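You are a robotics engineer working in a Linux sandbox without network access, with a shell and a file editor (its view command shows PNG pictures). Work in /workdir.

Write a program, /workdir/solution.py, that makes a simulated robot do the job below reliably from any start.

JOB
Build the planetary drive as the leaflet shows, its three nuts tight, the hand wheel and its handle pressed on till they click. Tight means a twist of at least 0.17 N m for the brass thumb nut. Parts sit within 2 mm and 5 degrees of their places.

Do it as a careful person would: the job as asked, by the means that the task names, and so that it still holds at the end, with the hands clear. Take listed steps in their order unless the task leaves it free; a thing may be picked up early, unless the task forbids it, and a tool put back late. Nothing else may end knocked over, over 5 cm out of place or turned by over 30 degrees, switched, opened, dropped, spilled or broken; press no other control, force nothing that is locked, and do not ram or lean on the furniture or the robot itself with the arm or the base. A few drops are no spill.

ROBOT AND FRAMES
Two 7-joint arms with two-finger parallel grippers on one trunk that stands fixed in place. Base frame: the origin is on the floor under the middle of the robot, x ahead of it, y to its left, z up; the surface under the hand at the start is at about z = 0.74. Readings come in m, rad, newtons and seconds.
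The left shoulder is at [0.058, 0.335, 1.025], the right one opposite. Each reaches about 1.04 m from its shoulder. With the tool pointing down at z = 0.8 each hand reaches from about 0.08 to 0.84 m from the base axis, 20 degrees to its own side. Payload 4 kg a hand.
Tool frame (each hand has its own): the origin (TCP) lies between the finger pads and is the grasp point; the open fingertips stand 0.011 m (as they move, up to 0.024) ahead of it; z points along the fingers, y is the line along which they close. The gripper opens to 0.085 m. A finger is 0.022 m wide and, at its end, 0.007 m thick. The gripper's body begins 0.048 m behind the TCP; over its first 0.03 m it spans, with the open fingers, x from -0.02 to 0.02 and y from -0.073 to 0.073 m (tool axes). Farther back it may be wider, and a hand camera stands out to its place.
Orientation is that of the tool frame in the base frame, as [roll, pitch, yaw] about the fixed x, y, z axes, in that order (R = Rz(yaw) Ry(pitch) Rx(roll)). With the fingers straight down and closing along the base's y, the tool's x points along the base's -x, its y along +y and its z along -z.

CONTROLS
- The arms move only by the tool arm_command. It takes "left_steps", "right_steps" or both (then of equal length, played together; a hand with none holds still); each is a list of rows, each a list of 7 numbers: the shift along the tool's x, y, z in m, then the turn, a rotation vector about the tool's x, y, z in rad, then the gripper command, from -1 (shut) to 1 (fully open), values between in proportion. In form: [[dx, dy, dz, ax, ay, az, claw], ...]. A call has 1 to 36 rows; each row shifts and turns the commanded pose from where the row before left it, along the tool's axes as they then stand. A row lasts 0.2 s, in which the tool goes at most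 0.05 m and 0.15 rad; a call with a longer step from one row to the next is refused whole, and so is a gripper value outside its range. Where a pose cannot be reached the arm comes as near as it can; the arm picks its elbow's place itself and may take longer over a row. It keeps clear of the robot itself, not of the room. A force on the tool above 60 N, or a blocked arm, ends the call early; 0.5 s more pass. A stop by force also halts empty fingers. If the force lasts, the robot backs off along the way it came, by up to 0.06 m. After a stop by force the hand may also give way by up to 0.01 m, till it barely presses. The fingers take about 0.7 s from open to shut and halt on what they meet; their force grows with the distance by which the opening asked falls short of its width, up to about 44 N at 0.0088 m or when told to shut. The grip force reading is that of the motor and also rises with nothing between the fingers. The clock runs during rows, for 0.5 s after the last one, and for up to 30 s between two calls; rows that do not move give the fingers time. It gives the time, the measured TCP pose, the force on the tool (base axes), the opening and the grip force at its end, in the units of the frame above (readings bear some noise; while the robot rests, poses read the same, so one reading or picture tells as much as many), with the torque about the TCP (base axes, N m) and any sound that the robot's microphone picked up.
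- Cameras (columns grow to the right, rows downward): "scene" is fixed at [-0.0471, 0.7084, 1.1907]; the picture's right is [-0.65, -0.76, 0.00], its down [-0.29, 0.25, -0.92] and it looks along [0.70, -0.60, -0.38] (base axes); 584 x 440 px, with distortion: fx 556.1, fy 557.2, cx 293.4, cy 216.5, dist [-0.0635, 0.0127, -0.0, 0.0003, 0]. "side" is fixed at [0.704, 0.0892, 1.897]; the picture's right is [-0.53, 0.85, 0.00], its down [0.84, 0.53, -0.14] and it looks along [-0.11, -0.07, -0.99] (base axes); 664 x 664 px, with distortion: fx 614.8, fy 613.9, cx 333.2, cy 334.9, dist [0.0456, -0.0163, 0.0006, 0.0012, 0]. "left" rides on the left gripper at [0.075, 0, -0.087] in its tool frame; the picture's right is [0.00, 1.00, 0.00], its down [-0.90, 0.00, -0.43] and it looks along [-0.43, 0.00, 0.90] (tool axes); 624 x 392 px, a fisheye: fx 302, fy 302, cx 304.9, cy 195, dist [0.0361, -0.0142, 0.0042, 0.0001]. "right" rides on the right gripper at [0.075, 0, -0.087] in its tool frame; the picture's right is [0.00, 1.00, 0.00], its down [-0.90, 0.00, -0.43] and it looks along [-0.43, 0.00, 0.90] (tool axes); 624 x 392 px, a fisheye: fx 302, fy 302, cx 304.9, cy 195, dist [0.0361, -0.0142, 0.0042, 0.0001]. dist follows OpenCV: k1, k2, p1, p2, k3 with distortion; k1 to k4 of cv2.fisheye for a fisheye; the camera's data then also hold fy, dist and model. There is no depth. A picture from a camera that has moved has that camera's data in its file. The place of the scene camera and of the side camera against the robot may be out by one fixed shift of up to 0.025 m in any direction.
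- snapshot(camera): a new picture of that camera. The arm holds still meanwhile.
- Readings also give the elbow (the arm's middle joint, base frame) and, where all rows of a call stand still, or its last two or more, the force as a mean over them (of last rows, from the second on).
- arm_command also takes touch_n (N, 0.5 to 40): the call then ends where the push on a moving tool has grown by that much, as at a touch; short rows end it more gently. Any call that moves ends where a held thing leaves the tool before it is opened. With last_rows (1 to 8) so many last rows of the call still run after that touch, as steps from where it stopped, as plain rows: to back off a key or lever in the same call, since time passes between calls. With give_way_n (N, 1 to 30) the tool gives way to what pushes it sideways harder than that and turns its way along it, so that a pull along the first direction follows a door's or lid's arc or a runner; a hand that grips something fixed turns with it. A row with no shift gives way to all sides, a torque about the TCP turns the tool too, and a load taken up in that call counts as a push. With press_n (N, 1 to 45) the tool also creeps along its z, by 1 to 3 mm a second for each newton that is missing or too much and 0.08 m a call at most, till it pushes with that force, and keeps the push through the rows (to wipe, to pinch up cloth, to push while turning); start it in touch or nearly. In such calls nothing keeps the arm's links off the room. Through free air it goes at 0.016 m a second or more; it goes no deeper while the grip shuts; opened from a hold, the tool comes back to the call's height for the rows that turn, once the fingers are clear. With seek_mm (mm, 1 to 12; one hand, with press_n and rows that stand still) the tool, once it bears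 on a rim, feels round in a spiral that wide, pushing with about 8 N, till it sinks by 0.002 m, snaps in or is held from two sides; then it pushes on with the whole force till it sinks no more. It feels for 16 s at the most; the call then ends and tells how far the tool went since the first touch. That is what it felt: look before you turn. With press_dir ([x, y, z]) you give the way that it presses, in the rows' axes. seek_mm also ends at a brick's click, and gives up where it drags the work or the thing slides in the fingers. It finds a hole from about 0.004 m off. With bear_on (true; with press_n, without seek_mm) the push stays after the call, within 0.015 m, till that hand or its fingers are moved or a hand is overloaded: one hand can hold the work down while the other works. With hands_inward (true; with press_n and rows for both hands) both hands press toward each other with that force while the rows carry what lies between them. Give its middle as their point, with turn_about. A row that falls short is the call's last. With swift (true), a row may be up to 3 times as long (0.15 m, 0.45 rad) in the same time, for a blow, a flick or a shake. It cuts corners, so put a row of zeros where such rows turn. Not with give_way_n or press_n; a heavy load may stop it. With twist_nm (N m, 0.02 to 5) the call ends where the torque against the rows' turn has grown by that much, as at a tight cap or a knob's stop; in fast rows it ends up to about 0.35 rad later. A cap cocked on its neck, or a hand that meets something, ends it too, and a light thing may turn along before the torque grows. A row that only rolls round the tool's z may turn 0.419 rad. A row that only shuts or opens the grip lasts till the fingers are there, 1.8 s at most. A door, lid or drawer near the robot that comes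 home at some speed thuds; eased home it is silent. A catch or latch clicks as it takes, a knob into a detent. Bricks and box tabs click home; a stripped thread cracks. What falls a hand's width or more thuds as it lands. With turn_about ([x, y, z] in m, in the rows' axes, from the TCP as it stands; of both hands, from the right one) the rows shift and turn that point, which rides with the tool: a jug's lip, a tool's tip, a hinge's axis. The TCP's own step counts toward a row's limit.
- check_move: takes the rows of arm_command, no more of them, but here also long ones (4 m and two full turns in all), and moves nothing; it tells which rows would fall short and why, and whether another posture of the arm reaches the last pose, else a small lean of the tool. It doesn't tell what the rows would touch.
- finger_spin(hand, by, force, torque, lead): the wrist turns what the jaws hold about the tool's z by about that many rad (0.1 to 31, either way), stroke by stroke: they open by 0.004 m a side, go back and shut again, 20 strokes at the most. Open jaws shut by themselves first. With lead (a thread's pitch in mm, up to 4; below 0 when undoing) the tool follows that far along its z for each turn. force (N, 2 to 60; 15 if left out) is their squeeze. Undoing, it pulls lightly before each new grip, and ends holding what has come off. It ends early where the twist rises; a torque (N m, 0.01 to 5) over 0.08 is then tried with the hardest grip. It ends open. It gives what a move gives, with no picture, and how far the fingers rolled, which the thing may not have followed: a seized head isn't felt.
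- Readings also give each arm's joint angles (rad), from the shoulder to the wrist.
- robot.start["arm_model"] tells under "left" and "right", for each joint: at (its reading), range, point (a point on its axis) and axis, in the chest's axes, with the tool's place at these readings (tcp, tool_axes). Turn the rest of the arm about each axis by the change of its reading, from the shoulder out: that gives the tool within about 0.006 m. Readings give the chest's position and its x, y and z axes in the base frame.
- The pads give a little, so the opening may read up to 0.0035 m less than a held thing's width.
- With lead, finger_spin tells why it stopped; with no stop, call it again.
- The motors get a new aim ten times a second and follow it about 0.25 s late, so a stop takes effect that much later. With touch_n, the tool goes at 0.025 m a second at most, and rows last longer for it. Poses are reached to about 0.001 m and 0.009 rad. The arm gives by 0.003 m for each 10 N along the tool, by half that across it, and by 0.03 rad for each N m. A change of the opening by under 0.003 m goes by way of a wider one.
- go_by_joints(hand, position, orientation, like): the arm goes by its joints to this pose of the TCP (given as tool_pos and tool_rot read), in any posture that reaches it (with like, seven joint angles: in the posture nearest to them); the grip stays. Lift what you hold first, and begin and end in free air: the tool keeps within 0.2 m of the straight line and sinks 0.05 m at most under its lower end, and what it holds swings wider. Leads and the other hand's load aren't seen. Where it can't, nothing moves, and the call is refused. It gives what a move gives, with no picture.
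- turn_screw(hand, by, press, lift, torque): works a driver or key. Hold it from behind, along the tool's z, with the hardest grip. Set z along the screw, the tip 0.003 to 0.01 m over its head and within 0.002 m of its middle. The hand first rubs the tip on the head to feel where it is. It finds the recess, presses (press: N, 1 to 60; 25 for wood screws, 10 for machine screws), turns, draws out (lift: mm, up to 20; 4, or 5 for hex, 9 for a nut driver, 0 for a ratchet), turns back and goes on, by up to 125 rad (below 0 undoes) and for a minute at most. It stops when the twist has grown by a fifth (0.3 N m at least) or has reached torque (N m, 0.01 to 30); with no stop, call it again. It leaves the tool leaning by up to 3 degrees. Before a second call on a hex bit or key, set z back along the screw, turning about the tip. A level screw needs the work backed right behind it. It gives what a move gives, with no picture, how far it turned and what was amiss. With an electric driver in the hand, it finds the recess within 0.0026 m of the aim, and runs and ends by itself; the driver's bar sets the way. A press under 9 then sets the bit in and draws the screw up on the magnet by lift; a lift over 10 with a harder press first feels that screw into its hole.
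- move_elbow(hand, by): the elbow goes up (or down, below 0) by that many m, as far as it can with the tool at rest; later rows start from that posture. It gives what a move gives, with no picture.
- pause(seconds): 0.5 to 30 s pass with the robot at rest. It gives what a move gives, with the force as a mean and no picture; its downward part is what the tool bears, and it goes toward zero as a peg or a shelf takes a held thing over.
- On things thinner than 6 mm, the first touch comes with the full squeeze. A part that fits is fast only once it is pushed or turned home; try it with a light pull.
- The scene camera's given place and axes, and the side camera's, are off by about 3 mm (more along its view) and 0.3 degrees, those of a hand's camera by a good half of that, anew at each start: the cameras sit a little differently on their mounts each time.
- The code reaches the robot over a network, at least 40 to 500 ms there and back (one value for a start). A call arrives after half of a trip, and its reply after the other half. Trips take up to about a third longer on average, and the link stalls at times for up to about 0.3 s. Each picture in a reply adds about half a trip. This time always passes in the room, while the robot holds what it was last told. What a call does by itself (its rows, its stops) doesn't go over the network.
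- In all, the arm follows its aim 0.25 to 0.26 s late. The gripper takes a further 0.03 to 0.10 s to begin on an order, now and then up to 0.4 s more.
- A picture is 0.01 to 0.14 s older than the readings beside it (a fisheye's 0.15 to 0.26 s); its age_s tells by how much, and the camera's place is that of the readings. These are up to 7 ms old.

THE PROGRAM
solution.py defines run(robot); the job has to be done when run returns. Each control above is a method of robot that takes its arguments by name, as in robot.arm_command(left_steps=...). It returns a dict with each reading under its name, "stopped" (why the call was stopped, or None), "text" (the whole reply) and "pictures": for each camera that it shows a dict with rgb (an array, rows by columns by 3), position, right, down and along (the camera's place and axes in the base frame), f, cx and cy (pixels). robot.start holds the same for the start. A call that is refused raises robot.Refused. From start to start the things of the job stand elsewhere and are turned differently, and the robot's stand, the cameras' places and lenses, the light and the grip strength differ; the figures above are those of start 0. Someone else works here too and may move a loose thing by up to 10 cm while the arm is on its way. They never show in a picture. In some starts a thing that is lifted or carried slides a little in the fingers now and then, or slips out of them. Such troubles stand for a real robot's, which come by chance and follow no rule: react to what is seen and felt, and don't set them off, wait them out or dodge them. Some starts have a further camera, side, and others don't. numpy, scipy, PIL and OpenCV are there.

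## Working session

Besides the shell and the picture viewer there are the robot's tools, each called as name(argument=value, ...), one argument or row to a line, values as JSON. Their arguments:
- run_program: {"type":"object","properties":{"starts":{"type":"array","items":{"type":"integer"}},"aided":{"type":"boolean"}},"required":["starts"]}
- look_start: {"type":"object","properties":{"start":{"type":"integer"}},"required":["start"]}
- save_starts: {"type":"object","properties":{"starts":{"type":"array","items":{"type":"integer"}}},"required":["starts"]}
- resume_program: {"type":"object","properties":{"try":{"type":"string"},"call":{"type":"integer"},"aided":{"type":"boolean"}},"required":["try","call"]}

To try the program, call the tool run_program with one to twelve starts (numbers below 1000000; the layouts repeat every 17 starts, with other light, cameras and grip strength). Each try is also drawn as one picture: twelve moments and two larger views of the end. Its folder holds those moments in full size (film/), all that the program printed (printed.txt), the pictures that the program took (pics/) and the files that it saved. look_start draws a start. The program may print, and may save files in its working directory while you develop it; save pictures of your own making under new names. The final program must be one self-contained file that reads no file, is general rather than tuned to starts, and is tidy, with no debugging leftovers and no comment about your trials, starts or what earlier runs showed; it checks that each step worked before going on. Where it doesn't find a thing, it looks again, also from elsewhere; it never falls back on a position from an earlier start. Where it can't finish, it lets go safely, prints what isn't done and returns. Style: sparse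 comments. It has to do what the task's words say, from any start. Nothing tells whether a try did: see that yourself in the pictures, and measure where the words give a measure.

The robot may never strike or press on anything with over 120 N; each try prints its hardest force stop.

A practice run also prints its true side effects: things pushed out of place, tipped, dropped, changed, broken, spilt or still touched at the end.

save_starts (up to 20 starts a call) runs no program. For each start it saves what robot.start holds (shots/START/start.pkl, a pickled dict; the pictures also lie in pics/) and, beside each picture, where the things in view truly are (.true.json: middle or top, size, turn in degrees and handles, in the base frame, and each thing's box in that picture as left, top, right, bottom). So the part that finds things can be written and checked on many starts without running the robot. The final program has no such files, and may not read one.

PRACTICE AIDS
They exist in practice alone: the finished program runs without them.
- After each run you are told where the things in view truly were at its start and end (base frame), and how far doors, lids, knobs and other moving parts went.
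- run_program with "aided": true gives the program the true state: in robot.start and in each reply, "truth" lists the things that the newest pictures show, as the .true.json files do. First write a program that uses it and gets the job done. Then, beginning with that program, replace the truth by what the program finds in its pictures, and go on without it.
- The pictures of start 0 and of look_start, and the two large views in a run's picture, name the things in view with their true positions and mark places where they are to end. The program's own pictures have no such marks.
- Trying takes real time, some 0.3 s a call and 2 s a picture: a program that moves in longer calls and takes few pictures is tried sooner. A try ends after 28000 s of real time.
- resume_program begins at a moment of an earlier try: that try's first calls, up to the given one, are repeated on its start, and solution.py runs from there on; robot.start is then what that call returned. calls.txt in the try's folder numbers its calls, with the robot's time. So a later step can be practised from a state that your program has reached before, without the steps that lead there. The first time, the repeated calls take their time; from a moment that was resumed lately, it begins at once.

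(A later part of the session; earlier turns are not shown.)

```bash
cd /workdir; for d in runs/021_*; do echo "## $d $(tail -1 $d/calls.txt)"; grep -e TROUBLE -e thud -e 'left the tool' -e sought\  -e Error -e 'Trouble:' -e relay -e 'out of reach' $d/log.txt | cut -c1-170; grep ===== $d/log.txt | tail -1; done
```

```text
## runs/021_start35 590 1032.0 s arm_command
[100 170s]   sought [-1.48  3.28  1.95] rot [-0.1 -0.7 -2.3] F [-0.2 -0.6  1.9] w 14.6
[101 181s]   sought [-2.72  1.85 -3.7 ] rot [-0.9  0.1 -2.4] F [-0.1  0.   1.2] w 14.6
[469 792s] relay [10.0]
[568 1004s] ===== 18 handle
## runs/021_start36 596 1006.0 s arm_command
[188 257s] relay [6.5, 5.1]
[219 295s] relay [6.3]
[484 786s] relay [10.0]
[580 983s] ===== 18 handle
## runs/021_start39 199 423.4 s arm_command
[149 272s]   sought [3.06 1.26 6.33] rot [-0.3  0.1 -0.3] F [-2.5 -0.5  8.3] w 9.9
[150 289s]   sought [0.97 2.05 5.43] rot [-0.4  0.  -0.9] F [-2.8 -3.4 10.6] w 9.7
[150 289s] TROUBLE the sun carrier does not go down
[172 336s]   sought [2.46 0.59 7.34] rot [ 0.  -0.1 -0.9] F [-2.  -0.7  7.3] w 9.9
[173 353s]   sought [3.12 1.48 7.24] rot [-0.6  0.6 -1.1] F [-6.7 -1.3 10.4] w 9.9
[173 353s] TROUBLE the sun carrier does not go down
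[193 397s]   sought [ 1.83 -0.34  7.43] rot [ 0.4  0.3 -0.2] F [-3.   1.6  7.1] w 9.6
[194 414s]   sought [1.76 1.32 7.23] rot [-0.2  0.2 -1. ] F [-3.1 -3.5  9.3] w 9.6
[194 414s] TROUBLE the sun carrier does not go down
<run_path>.Trouble: the sun carrier could not be fitted
[131 227s] ===== 6 sun carrier
## runs/021_start42 149 282.3 s arm_command
[103 158s]   sought [-0.04 -0.13 -0.14] rot [-0.9 -0.4 -0.7] F [-0.9 -0.1 -0.6] w 14.7
[120 197s]   sought [-0.95 -0.9   6.69] rot [-0.5  0.5  0.6] F [-0.4 -3.5  9.1] w 14.8
[121 214s]   sought [-0.58 -0.47  6.42] rot [-0.6 -0.4 -0.5] F [ 5.5 -6.   7.8] w 14.8
[121 214s] TROUBLE the planet does not go down
[142 252s]   sought [ 0.03 -0.45  5.39] rot [-0.   0.3  0.7] F [-3.8 -1.9  8.4] w 15.3
[143 269s]   sought [ 1.07 -2.29  0.82] rot [ 1.1 -0.2 -1.5] F [-2.   0.1 10.6] w 15.3
[147 273s] relay [4.7, 3.3, 4.8, 9.8]
[148 277s] TROUBLE the left hand fell short
    self.pick(relay[2], *relay[1])
<run_path>.Trouble: the left hand fell short
<run_path>.Trouble: the left hand fell short
[147 273s] ===== 5 planet
## runs/021_start43 256 532.0 s arm_command
[68 134s] TROUBLE the ring is not where it was
[156 292s]   sought [ 0.83 -1.87 -1.23] rot [ 0.6  1.1 -0.1] F [-0.2 -0.3 -0.6] w 10.1
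[194 366s]   sought [ 1.82  1.13 -2.8 ] rot [ 0.5 -0.2 -0.5] F [0.  0.6 1.2] w 16.0
[211 412s]   sought [-2.29  2.49  8.01] rot [ 0.6  0.6 -0.7] F [-1.4  0.6  8.7] w 14.9
[212 429s]   sought [-5.2   2.17  8.15] rot [ 0.9 -0.5  1.3] F [6.6 2.3 5.9] w 14.9
[212 429s] TROUBLE the planet does not go down
[232 459s]   sought [-1.33  2.39  9.64] rot [-0.   1.5  0.1] F [ 0.  -0.5  2.6] w 14.7
[233 477s]   sought [-1.17  0.95  8.12] rot [ 0.5  1.  -1. ] F [5.  1.  8.2] w 14.7
[233 477s] TROUBLE the planet does not go down
[250 514s]   sought [-2.92 -7.02  7.34] rot [-0.4 -0.4  3.3] F [ 2.3 -4.   9.1] w 14.7
[251 524s]   sought [ -1.66 -15.71   7.75] rot [ 0.2 -0.3  4.5] F [3.1 2.5 8.9] w 14.7
[251 524s] TROUBLE the planet does not go down
<run_path>.Trouble: the planet could not be fitted
[198 373s] ===== 9 planet
## runs/021_start48 590 1185.2 s arm_command
[65 127s] TROUBLE the ring is not where it was
[147 286s]   sought [2.38 2.47 8.41] rot [ 0.  -0.1 -0.3] F [-1.7  0.3  7.2] w 10.2
[148 294s]   sought [ 0.99  1.72 -1.89] rot [-0.7 -0.8 -0. ] F [ 0.2 -0.5  0.9] w 9.6
[185 348s] relay [4.9, 9.9]
[211 390s] relay [9.8]
[471 926s] relay [6.5]
[485 953s] TROUBLE the nut is not where it was
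[573 1153s] ===== 18 handle
```

```bash
cd /workdir
grep -v -e 'hold [m][io]' -e 'went since' -e 'stopped in row' runs/021_start42/log.txt | cut -c1-170 | sed -n '18,200p' | grep -v -e 'hold free' -e 'direct' -e STATE
```

```text
[32 52s]    (look 17 right) [ 0.6  1.1 -0.1  0.5  0.1  1.5 -1.5]
[32 52s] base [664.91 140.07 740.43] -0.0014271539831741849 0.5798390272848721
[32 52s] [-1.36  1.73  1.43] [-1.7 -1.3  3.7]
[32 52s] [-2.62 -1.41  2.25] [-4.7 -2.   0.4]
[32 52s] ring 0.55(780,354) 0.59(590,316)
[32 52s] bridge 0.49(840,536)
[32 52s] sun carrier 0.58(794,43)
[32 52s] planet 0.64(771,-41) 0.57(848,234) 0.62(764,-145) 0.54(916,-236) 0.64(460,-35) 0.58(425,-184)
[32 52s] sun 0.61(658,-284)
[32 52s] handle 0.53(719,-33)
[32 52s] nut 0.68(453,-118) 0.77(686,-197) 0.54(564,70)
[32 52s] wheel 0.65(772,-296)
[32 52s] pulley carrier 0.55(611,489)
[32 52s] bearing 0.66(574,-69) 0.60(584,-333)
[32 52s] ===== 0 bearing
[32 52s] pick bearing left [574. -69. 740.] yaw 4.19 lean 0
[35 72s]    (look 18 left) [ 0.8  1.1  0.3  0.9 -0.3  1.2 -1.5]
[35 72s]   seen [-0.3  0.3  0. ] score 0.80 colour 1.00
[40 77s]   gripped 25.8 err [-0.3  1.6 -0.6] F [ 0.2 -0.2  0.2]
[43 81s]    (look 19 left) [ 0.4  1.   0.3  1.1 -0.3  1.1 -1.2]
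[43 81s]   hold fixed [-0.47  0.03 -0.  ] [0. 0. 0.] score 0.78
[48 85s]   over seat: yaw 4.19 lean 0 miss 0.41 [ 0.   -0.41 10.17] rot [ 0.  -0.   0.1] F [-0.1 -0.3  0.3] w 25.8
[49 86s]   lowered [ 0.2  -0.41 -0.53] rot [ 0.  -0.   0.1] F [-0.8  0.7  3.9] w 25.8
[53 91s]    (look 20 left) [ 0.4  0.9  0.3  0.9 -0.3  1.4 -1.2]
[53 91s]   built bearing [-0.2   0.15  0.35] yaw 0.0 score 0.73
[53 91s] ===== 1 pulley carrier
[53 91s] pick pulley carrier left [611. 489. 740.] yaw 4.59 lean 0
[55 94s]    (look 21 left) [-0.1  0.9  0.4  1.3 -0.3  1.  -0.9]
[55 94s]   seen [-1.4 -1.   0. ] score 0.57 colour 1.00
[59 98s]   gripped 10.2 err [ 1.2 -1.1 -0.3] F [-0.6  0.1  0.4]
[62 104s]    (look 22 left) [ 0.4  1.   0.3  1.  -0.3  1.2 -1.2]
[62 104s]   hold fixed [-0.03  0.23 -0.  ] [ 0.  -0.  -0.4] score 0.52
[63 105s]   over seat: yaw 4.19 lean 0 miss 0.49 [ 0.2  -0.4   7.47] rot [0.1 0.1 0.3] F [ 0.   0.4 -0.6] w 10.2
[64 106s]   lowered [ 0.8  -0.7  -0.13] rot [0.1 0.1 0.3] F [-2.5  2.   5.2] w 10.2
[68 111s]    (look 23 left) [ 0.4  0.9  0.3  0.9 -0.3  1.4 -1.2]
[68 111s]   built pulley carrier [ 0.42 -0.86 -0.04] yaw -0.1 score 0.62
[68 111s]   carrier by 0.1 to 0.1 score 0.56
[68 111s] ===== 2 ring
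[68 111s] pick ring left [590. 316. 740.] yaw 4.57 lean 0
[70 113s]    (look 24 left) [ 0.2  0.9  0.4  1.3 -0.3  1.  -1.2]
[70 113s]   seen [-0.9 -0.5  0. ] score 0.63 colour 1.00
[74 118s]   gripped 17.1 err [ 0.2 -1.3 -1.8] F [-0.1  0.2  1.9]
[77 122s]    (look 25 left) [ 0.4  1.1  0.4  0.5 -0.4  1.6 -1.8]
[77 122s]   hold fixed [ 0.03 -0.5   0.  ] [ 0.  -0.  -0.2] score 0.59
[83 127s]   over seat: yaw 4.71 lean 0 miss 0.97 [ 0.53  0.57 67.12] rot [-0.2  0.2 -0.2] F [ 0.5 -0.6  0. ] w 17.1
[84 130s]   lowered [-0.5   0.03  0.4 ] rot [-0.1 -0.1 -0.2] F [0.6 1.2 6.2] w 17.1
[88 135s]    (look 26 left) [ 0.4  1.1  0.4  0.5 -0.4  1.6 -1.8]
[88 135s]   built ring [-0.24  0.19  0.58] yaw -0.3 score 0.68
[88 135s]   carrier by -0.1 to -0.0 score 0.60
[88 135s] ===== 3 planet
[88 135s] pick planet left [460. -35. 740.] yaw 4.12 lean 6
[90 139s]    (look 27 left) [ 1.   0.8  0.3  1.5 -0.2  0.9 -1.6]
[90 139s]   seen [-0.2 -0.7  0. ] score 0.60 colour 1.00
[94 143s]   gripped 16.0 err [-0.4  0.9 -0.4] F [0.4 0.7 0.2]
[97 148s]    (look 28 left) [ 0.5  1.   0.5  0.9 -0.3  1.3 -1.7]
[97 148s]   hold fixed [-1.02  0.11 -0.11] [ 0.7  0.  -6.2] score 0.43
[101 151s]   over seat: yaw 4.61 lean 6 miss 0.30 [-0.03  0.29 19.67] rot [0.1 0.2 0.3] F [-0.4 -0.4 -0.4] w 14.7
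[102 153s]   lowered [0.3  0.43 8.17] rot [0.  0.3 0.3] F [0. 0. 1.] w 14.7
[103 158s]   sought [-0.04 -0.13 -0.14] rot [-0.9 -0.4 -0.7] F [-0.9 -0.1 -0.6] w 14.7
[107 162s]    (look 29 left) [ 0.5  0.9  0.4  0.9 -0.3  1.4 -1.6]
[107 162s]   built planet [-0.77  0.37  0.34] yaw -2.4 score 0.62
[107 162s]   carrier by 1.3 to 1.2 score 0.62
[107 162s] ===== 4 planet
[107 162s] pick planet left [ 425. -184.  740.] yaw 3.92 lean 6
[109 167s]    (look 30 left) [ 1.   1.   0.2  1.1 -0.3  1.1 -1.5]
[109 167s]   seen [-0.3 -0.2  0. ] score 0.60 colour 1.00
[113 171s]   gripped 15.3 err [1.8 0.8 0.3] F [-0.1  0.8  0.4]
[116 176s]    (look 31 left) [ 0.3  1.  -0.1  1.   0.1  1.3  0.2]
[116 176s]   hold fixed [-0.16  0.11  0.02] [-0.  -0.  -0.1] score 0.53
[118 178s]   over seat: yaw 2.58 lean 6 miss 0.43 [ 0.42  0.09 19.58] rot [ 0.3  0.  -0.2] F [0.4 0.3 0. ] w 15.3
[119 180s]   lowered [-1.67 -1.27  7.32] rot [ 0.2  0.6 -0.3] F [-0.3 -0.4  0.3] w 14.8
[120 197s]   sought [-0.95 -0.9   6.69] rot [-0.5  0.5  0.6] F [-0.4 -3.5  9.1] w 14.8
[121 214s]   sought [-0.58 -0.47  6.42] rot [-0.6 -0.4 -0.5] F [ 5.5 -6.   7.8] w 14.8
[121 214s] TROUBLE the planet does not go down
[122 215s] set down at [505. 140. 740.]
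[126 220s] pick planet left [500. 143. 740.] yaw 2.36 lean 6
[128 222s]    (look 32 left) [ 0.3  0.8 -0.1  1.6  0.2  0.9  0.2]
[128 222s]   seen [-1.1  2.4  0. ] score 0.60 colour 1.00
[133 227s]   gripped 15.3 err [ 0.3 -1.4 -0. ] F [0.9 0.2 0.9]
[136 230s]    (look 33 left) [ 0.3  1.  -0.1  1.   0.1  1.3  0.3]
[136 230s]   hold fixed [-0.46  0.18  0.05] [-0.1  0.  -0.6] score 0.47
[140 233s]   over seat: yaw 2.45 lean 6 miss 0.46 [ 0.43 -0.03 20.38] rot [0.1 0.1 0.2] F [ 0.5 -0.3  0.5] w 15.3
[141 235s]   lowered [-0.6  -0.5   9.68] rot [0.2 0.1 0.2] F [-0.9 -0.2  2.7] w 15.3
[142 252s]   sought [ 0.03 -0.45  5.39] rot [-0.   0.3  0.7] F [-3.8 -1.9  8.4] w 15.3
[143 269s]   sought [ 1.07 -2.29  0.82] rot [ 1.1 -0.2 -1.5] F [-2.   0.1 10.6] w 15.3
[147 273s]    (look 34 left) [ 0.3  0.9 -0.1  0.9  0.1  1.4  0.3]
[147 273s]   built planet [-0.53  0.   -0.58] yaw -2.1 score 0.38
[147 273s]   carrier by 0.6 to 1.2 score 0.21
[147 273s] ===== 5 planet
[147 273s] relay [4.7, 3.3, 4.8, 9.8]
[147 273s] pick planet right [ 764. -145.  740.] yaw -4.17 lean 6
[148 277s] TROUBLE the left hand fell short
[149 282s] Traceback (most recent call last):
  File "solution.py", line 1444, in attempt
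    self.fit(step)
    ~~~~~~~~^^^^^^
  File "solution.py", line 1232, in fit
    arm = self.fetch(kind, target)
  File "solution.py", line 1089, in fetch
    self.pick(relay[2], *relay[1])
    ~~~~~~~~~^^^^^^^^^^^^^^^^^^^^^
  File "solution.py", line 1108, in pick
    self.travel(arm, above, opening=85)
    ~~~~~~~~~~~^^^^^^^^^^^^^^^^^^^^^^^^
  File "solution.py", line 955, in travel
    self.park(other)
    ~~~~~~~~~^^^^^^^
  File "solution.py", line 976, in park
    self.go(arm, arm.facing(place, np.clip(arm.wound(arm.aim), 0.5, 4.0)), rest=0)
    ~~~~~~~^^^^^^^^^^^^^^^^^^^^^^^^^^^^^^^^^^^^^^^^^^^^^^^^^^^^^^^^^^^^^^^^^^^^^^^
  File "solution.py", line 970, in go
    raise Trouble(f'the {arm.side} hand fell short')
<run_path>.Trouble: the left hand fell short

During handling of the above exception, another exception occurred:

Traceback (most recent call last):
  File "solution.py", line 1517, in run
    job.attempt(step); dump(job,f'{i+1:02d}')
    ~~~~~~~~~~~^^^^^^
  File "solution.py", line 1448, in attempt
    self.recover(step.kind)
    ~~~~~~~~~~~~^^^^^^^^^^^
  File "solution.py", line 1436, in recover
    views = [self.look_from(arm, centre + [0, 0, 170], wound) for wound in (0.1, 1.8, 3.5)]
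             ~~~~~~~~~~~~~~^^^^^^^^^^^^^^^^^^^^^^^^^^^^^^^^^^
  File "solution.py", line 979, in look_from
    self.travel(arm, arm.facing(place, wound, pitch), opening=85)
    ~~~~~~~~~~~^^^^^^^^^^^^^^^^^^^^^^^^^^^^^^^^^^^^^^^^^^^^^^^^^^
  File "solution.py", line 957, in travel
    self.go(arm, T, opening, rest)
    ~~~~~~~^^^^^^^^^^^^^^^^^^^^^^^
  File "solution.py", line 970, in go
    raise Trouble(f'the {arm.side} hand fell short')
<run_path>.Trouble: the left hand fell short
```

```bash
cd /workdir && wc -l src/*.py
```

```text
   92 src/a_core.py
  102 src/b_shapes.py
   51 src/c_parts.py
  167 src/d_vision.py
  168 src/e_find.py
  169 src/f_arm.py
  179 src/g_plan.py
  113 src/h_bench.py
  136 src/i_hand.py
  277 src/j_job.py
 1454 total
```

```bash
cd /workdir && cat src/j_job.py
```

```text
# ---------------------------------------------------------------- the job

NUT_SEAT, THREAD, THREAD_LENGTH, FIRST_TURN = 87.4, 1.0, 6.2, 0.9
CARRIER_YAW = np.pi / 3


class Step:
    """`seat` gives the part's place, `rise` is how far above that it first touches, and the hand lets go `short` above it."""

    def __init__(self, kind, seat, rise, put, finish=None, short=0.0):
        self.kind, self.seat, self.rise, self.put, self.finish, self.short = kind, seat, rise, put, finish, short


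class Job(Handler):
    def seat(self, height, radius=0.0, angle=0.0, yaw=0.0):
        return self.base.pose @ upright(*polar(radius, angle)[:2], height, yaw)

    def carrier(self):
        return [p for p in self.built if 'carrier' in p.kind][-1]

    def carrier_turn(self):
        """How far the uppermost carrier is turned from where the leaflet has it."""
        return wrap(yaw_of(inverse(self.base.pose) @ self.carrier().pose) - CARRIER_YAW, THIRD)

    def steps(self):
        def planet(height, spoke):
            a = CARRIER_YAW + self.carrier_turn() + spoke
            return self.seat(height, PIN_CIRCLE, a, -2 * a - TOOTH / 2)

        def sun(height):
            return self.seat(height, yaw=CARRIER_YAW + 4 * self.carrier_turn())

        def stage(height):
            return [Step('ring', lambda: self.seat(height), 94.5 - height, self.slide_on),
                    *(Step('planet', lambda a=a: planet(height, a), 16.5, self.slide_on) for a in SPOKES)]

        return [
            Step('bearing', lambda: self.seat(9), 7.5, self.slide_on),
            Step('pulley carrier', lambda: self.seat(10.5, yaw=CARRIER_YAW), 5.5, self.slide_on),
            *stage(30.2),
            Step('sun carrier', lambda: sun(30.2), 13.5, self.slide_on),
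            *stage(55.2),
            Step('sun', lambda: sun(55.2), 13.5, self.slide_on, self.set_train),
            Step('bridge', lambda: self.seat(80.4), 25, self.slide_on),
            Step('bearing', lambda: self.seat(82.9), 22.5, self.slide_on, self.push_home, short=8.5),
            *(Step('nut', lambda a=a: self.seat(NUT_SEAT, STUD_CIRCLE, a), 9, self.start_thread, self.screw_down, THREAD_LENGTH)
              for a in SPOKES),
            Step('wheel', lambda: self.seat(96.3, yaw=-np.pi / 2), 8.5, self.press_on),
            Step('handle', lambda: self.built[-1].pose @ upright(WHEEL_PIN, 0, 11.7), 15, self.press_on)]

    def fit(self, step):
        kind, seat = step.kind, step.seat()
        target = Target(kind, alike(kind, shifted(seat, step.short * UP)), step.rise - step.short,
                        self.obstacles(*self.loose), FIRST_TURN * (kind == 'nut'))
        arm = self.fetch(kind, target)
        goal = self.bring(arm, target)
        step.put(arm, goal)
        self.leave(arm, goal if kind == 'nut' else shifted(goal, -step.short * UP))

    def bring(self, arm, target):
        """Brings the held part just over the target. Gives the one of its poses that it is headed for."""
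        part = arm.held
        goal = target.best(arm, inverse(arm.hold), arm.aim)[1]
        if goal is None:
            raise Trouble(f'the {part.kind} cannot be brought to its place in this grip')
        self.travel(arm, shifted(goal, UP * (target.rise + 10)) @ inverse(arm.hold))
        self.check_hold(arm)
        T = shifted(goal, (target.rise + 3) * UP) @ inverse(arm.hold)
        if not arm.move(T, speed=100):
            raise Trouble(f'the {part.kind} met something on the way down')
        holes = polar(STUD_CIRCLE, np.array(SPOKES)) if part.kind in ('ring', 'bridge') else [[0, 0, 0]]
        miss = arm.settle(T, 0.5, points=apply(arm.hold, holes))
        log(f'  over seat: yaw {arm.yaw_and_lean(T)[0]:.2f} lean {np.degrees(leaning(T) / 15):.0f} miss {miss:.2f}', where(arm, goal))
        return goal

    @staticmethod
    def above(arm, goal):
        return (arm.tool @ arm.hold)[2, 3] - goal[2, 3]

    def lower(self, arm, goal, force, beyond=4.0):
        arm.move(shifted(arm.aim, -UP * (self.above(arm, goal) + beyond)), touch_n=force)
        log('  lowered', where(arm, goal))

    def seek(self, arm, goal):
        arm.send([arm.row()] * 3, press_n=12, seek_mm=3, press_dir=list(-arm.aim[2, :3]))
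        log('  sought', where(arm, goal))

    def slide_on(self, arm, goal):
        self.lower(arm, goal, 10, 0.0 if arm.held.kind == 'bearing' and self.built else 4.0)
        for _ in range(2):
            if self.above(arm, goal) > 1.7:
                self.seek(arm, goal)
        if self.above(arm, goal) > 1.7:
            raise Trouble(f'the {arm.held.kind} does not go down')

    def press_on(self, arm, goal):
        for force in (12, 10, 10):
            self.lower(arm, goal, force, 10)
            if arm.heard('click', 'snap'):
                return
        raise Trouble(f'the {arm.held.kind} does not click')

    def start_thread(self, arm, goal):
        for again in range(3):
            self.lower(arm, goal, 5)
            if again:
                self.seek(arm, goal)
            arm.move(shifted(arm.aim, -1.5 * UP))
            arm.turn(inverse(arm.hold), FIRST_TURN, THREAD)
            log('  turned', where(arm, goal))
            arm.move(shifted(arm.aim, 14 * UP), touch_n=6)
            log('  pulled', where(arm, goal))
            if self.above(arm, goal) < 2:
                return
            arm.turn(inverse(arm.hold), -FIRST_TURN)
        raise Trouble('the nut does not take the thread')

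    def leave(self, arm, pose):
        part = self.release(arm, pose)
        self.loose.remove(part)
        self.built.append(part)
        self.inspect(arm)

    def inspect(self, arm):
        part = self.built[-1]
        self.lift(arm, max(TABLE + 135, part.place[2] + part.shape.height + 25) - (arm.aim[2, 3] - 24))
        arm.move(opening=85, rest=4)
        view = arm.look()
        others = [(p.shape, p.pose) for p in [self.base] + self.built[:-1]]
        pose, score = fit_pose(part.shape, [view], part.pose, (1, 1, 1, 0, 0, 0.1 * bool(PERIOD[part.kind])), others=others)
        log(f'  built {part.kind} {np.round(pose[:3, 3] - part.place, 2)} yaw {np.degrees(yaw_of(inverse(part.pose) @ pose)):.1f} score {score:.2f}')
        if part.kind == 'wheel':
            part.pose = part.pose @ upright(0, 0, 0, yaw_of(inverse(part.pose) @ pose))
        if 1 < len(self.built) < 13:
            self.follow_train(view)

    def follow_train(self, view):
        """The carrier turns freely; this finds how it and its planets stand now."""
        carrier = self.carrier()
        planets = [p for p in self.built[self.built.index(carrier):] if p.kind == 'planet']
        fixed = [(p.shape, p.pose) for p in [self.base] + self.built if p is not carrier and p not in planets]
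        best = 0.0, 0.0
        for turn in (0, -0.1, 0.1, -0.2, 0.2):
            swing = self.base.pose @ upright(0, 0, 0, turn) @ inverse(self.base.pose)
            others = fixed + [(p.shape, swing @ p.pose) for p in planets]
            pose, score = fit_pose(carrier.shape, [view], swing @ carrier.pose, (0.1, 0.1, 0, 0, 0, 0.1), others=others)
            best = max(best, (score - 0.1 * abs(turn), yaw_of(inverse(carrier.pose) @ pose)))
        if best[0] > 0.25:
            self.turn_train(best[1])
        log(f'  carrier by {np.degrees(best[1]):.1f} to {np.degrees(self.carrier_turn()):.1f} score {best[0]:.2f}')

    def turn_train(self, angle):
        swing = self.base.pose @ upright(0, 0, 0, angle) @ inverse(self.base.pose)
        for part in self.built[self.built.index(self.carrier()):]:
            if part.kind != 'ring':
                part.pose = swing @ part.pose @ upright(0, 0, 0, angle * {'planet': -3, 'sun': 3}.get(part.kind, 0))

    def stroke(self, part, place, level):
        """The arm, the grasp, and the first and last yaw of the widest clockwise sweep in which it can hold the part."""
        points, best = self.obstacles(part), (0,)
        for arm, penalty in self.arm_costs():
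            yaws = arm.bearing(place) + arm.sign * np.arange(0.2, 5.15, 0.1)[::-arm.sign]
            for pitch in np.radians([0, 9, -9, 14, -14]):
                grasp, count = grasp_at((level - 7 * abs(pitch)) * UP, 0, pitch, part.width), 0
                for i, yaw in enumerate(yaws):
                    T = upright(*place, yaw) @ grasp
                    count = count + 1 if arm.reaches(T) and clearance(T, part.width + SPARE, points) > 2 else 0
                    if count > best[0] + penalty:
                        best = count, arm, grasp, yaws[i - count + 1], yaw
                if best[0] == len(yaws):
                    break
        if best[0] < 5:
            raise Trouble(f'no room to turn the {part.kind}')
        return best[1:]

    def reach_down(self, arm, T, opening):
        self.travel(arm, shifted(T, 22 * UP), opening)
        arm.settle(shifted(T, 22 * UP), 1.0, 2)
        return arm.move(shifted(arm.aim, -UP * (arm.tool[2, 3] - T[2, 3])), touch_n=5)

    def set_train(self):
        """Turns the sun gear till the planets stand between the studs, as on the leaflet."""
        sun = self.built[-1]
        for _ in range(3):
            if abs(self.carrier_turn()) < 0.035:
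                return
            arm, grasp, first, last = self.stroke(sun, sun.place, 28)
            angle = np.clip(4 * self.carrier_turn() + 0.05 * np.sign(self.carrier_turn()), last - first, first - last)
            yaw = np.clip(arm.yaw_and_lean(arm.aim)[0], last + max(angle, 0), first + min(angle, 0))
            self.reach_down(arm, upright(*sun.place, yaw) @ grasp, sun.width + SPARE)
            arm.grip(sun.width - 5)
            before = arm.yaw_and_lean(arm.tool)[0]
            arm.turn(grasp, angle, twist_nm=0.15)
            self.turn_train((arm.yaw_and_lean(arm.tool)[0] - before) / 4)
            arm.grip(sun.width + SPARE)
            self.inspect(arm)

    def push_home(self):
        """The ribs keep the fingers from taking the bearing all the way, so their tips push it."""
        bearing, arm = self.built[-1], self.active
        poses = [self.seat(0, yaw=yaw) @ grasp_at((bearing.place[2] - TABLE + 7.8) * UP, 0, pitch, 14)
                 for pitch in (0, 0.1, -0.1) for yaw in np.pi / 6 + np.arange(6) * np.pi / 3]
        T = min((T for T in poses if arm.reaches(T)), key=lambda T: leaning(T) + turning(arm, arm.aim, T))
        self.reach_down(arm, shifted(T, 3 * UP), 14)
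        arm.move(shifted(arm.aim, -UP * (arm.tool[2, 3] - T[2, 3] + 6)), touch_n=12)
        high = arm.tool[2, 3] - T[2, 3]
        log('  pushed', np.round(arm.tool[:3, 3] - T[:3, 3], 1), arm.force)
        self.lift(arm, 35)
        if high > 2:
            raise Trouble('the bearing does not go down')

    def screw_down(self):
        nut, floor = self.built[-1], TABLE + NUT_SEAT
        arm, grasp, first, last = self.stroke(nut, [*nut.place[:2], floor], 9.0)
        log('  strokes', arm.side, round(leaning(grasp) / 15, 2), first, last)

        def poise(yaw):
            if abs(arm.yaw_and_lean(arm.aim)[0] - yaw) > 0.02:
                arm.turn(grasp, arm.yaw_and_lean(arm.aim)[0] - yaw)
            arm.settle(upright(*nut.place[:2], max(nut.place[2] - 1, floor), yaw) @ grasp, 1.0, 4, height=1.2)

        def tighten(torque):
            poise((first + last) / 2 + 0.2)
            arm.read(self.robot.finger_spin(hand=arm.side, by=0.8, lead=THREAD, torque=torque))
            arm.aim, arm.asked = arm.tool, nut.width + SPARE
            return 'twist' in (arm.reply['stopped'] or '')

        self.reach_down(arm, upright(*nut.place, first) @ grasp, nut.width + SPARE)
        for _ in range(int(50 / (first - last)) + 3):
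            poise(first)
            arm.grip(nut.width - 4.5)
            if arm.opening < nut.width - 2.5:
                raise Trouble('the nut is not between the fingers')
            free = arm.turn(grasp, first - last, THREAD * (nut.place[2] > floor + 1.5), twist_nm=0.1)
            nut.pose = shifted(nut.pose, UP * THREAD * (arm.yaw_and_lean(arm.tool)[0] - first) / (2 * np.pi))
            log(f'  stroke at {nut.place[2] - floor:.2f} tool {(arm.tool @ inverse(grasp))[2, 3] - floor:.1f} w {arm.opening:.1f} F {arm.force}')
            arm.grip(nut.width + SPARE)
            left = nut.place[2] - floor
            if (not free or left < -0.5) and (tighten(0.25) or left < 0.3 and tighten(0.2)):
                break
        else:
            raise Trouble('the nut does not get tight')
        log(f'  tight at {left:.2f}')
        nut.pose = upright(*nut.place[:2], floor)
        self.inspect(arm)

    def recover(self, kind):
        arm = self.active
        if arm.held and arm.opening < arm.held.width - 5:
            self.loose.remove(arm.held)
            arm.held = None
        if arm.held:
            self.lift(arm, 30)
            self.set_down(arm)
            return
        if arm.opening < 80 and arm.asked == 0:
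            arm.grip(arm.opening + 8)
        centre = np.array([*arm.tool[:2, 3], TABLE])
        views = [self.look_from(arm, centre + [0, 0, 170], wound) for wound in (0.1, 1.8, 3.5)]
        self.take_stock(views, centre, 130)
        if sum(p.kind == kind for p in self.loose + self.built) < STOCK[kind]:
            self.take_stock(views + self.sweep(self.arms[0]) + self.sweep(self.arms[1]))

    def attempt(self, step):
        for _ in range(3):
            try:
                self.fit(step)
                break
            except Trouble as trouble:
                log('TROUBLE', trouble)
                self.recover(step.kind)
        else:
            raise Trouble(f'the {step.kind} could not be fitted')
        if step.finish:
            step.finish()
```

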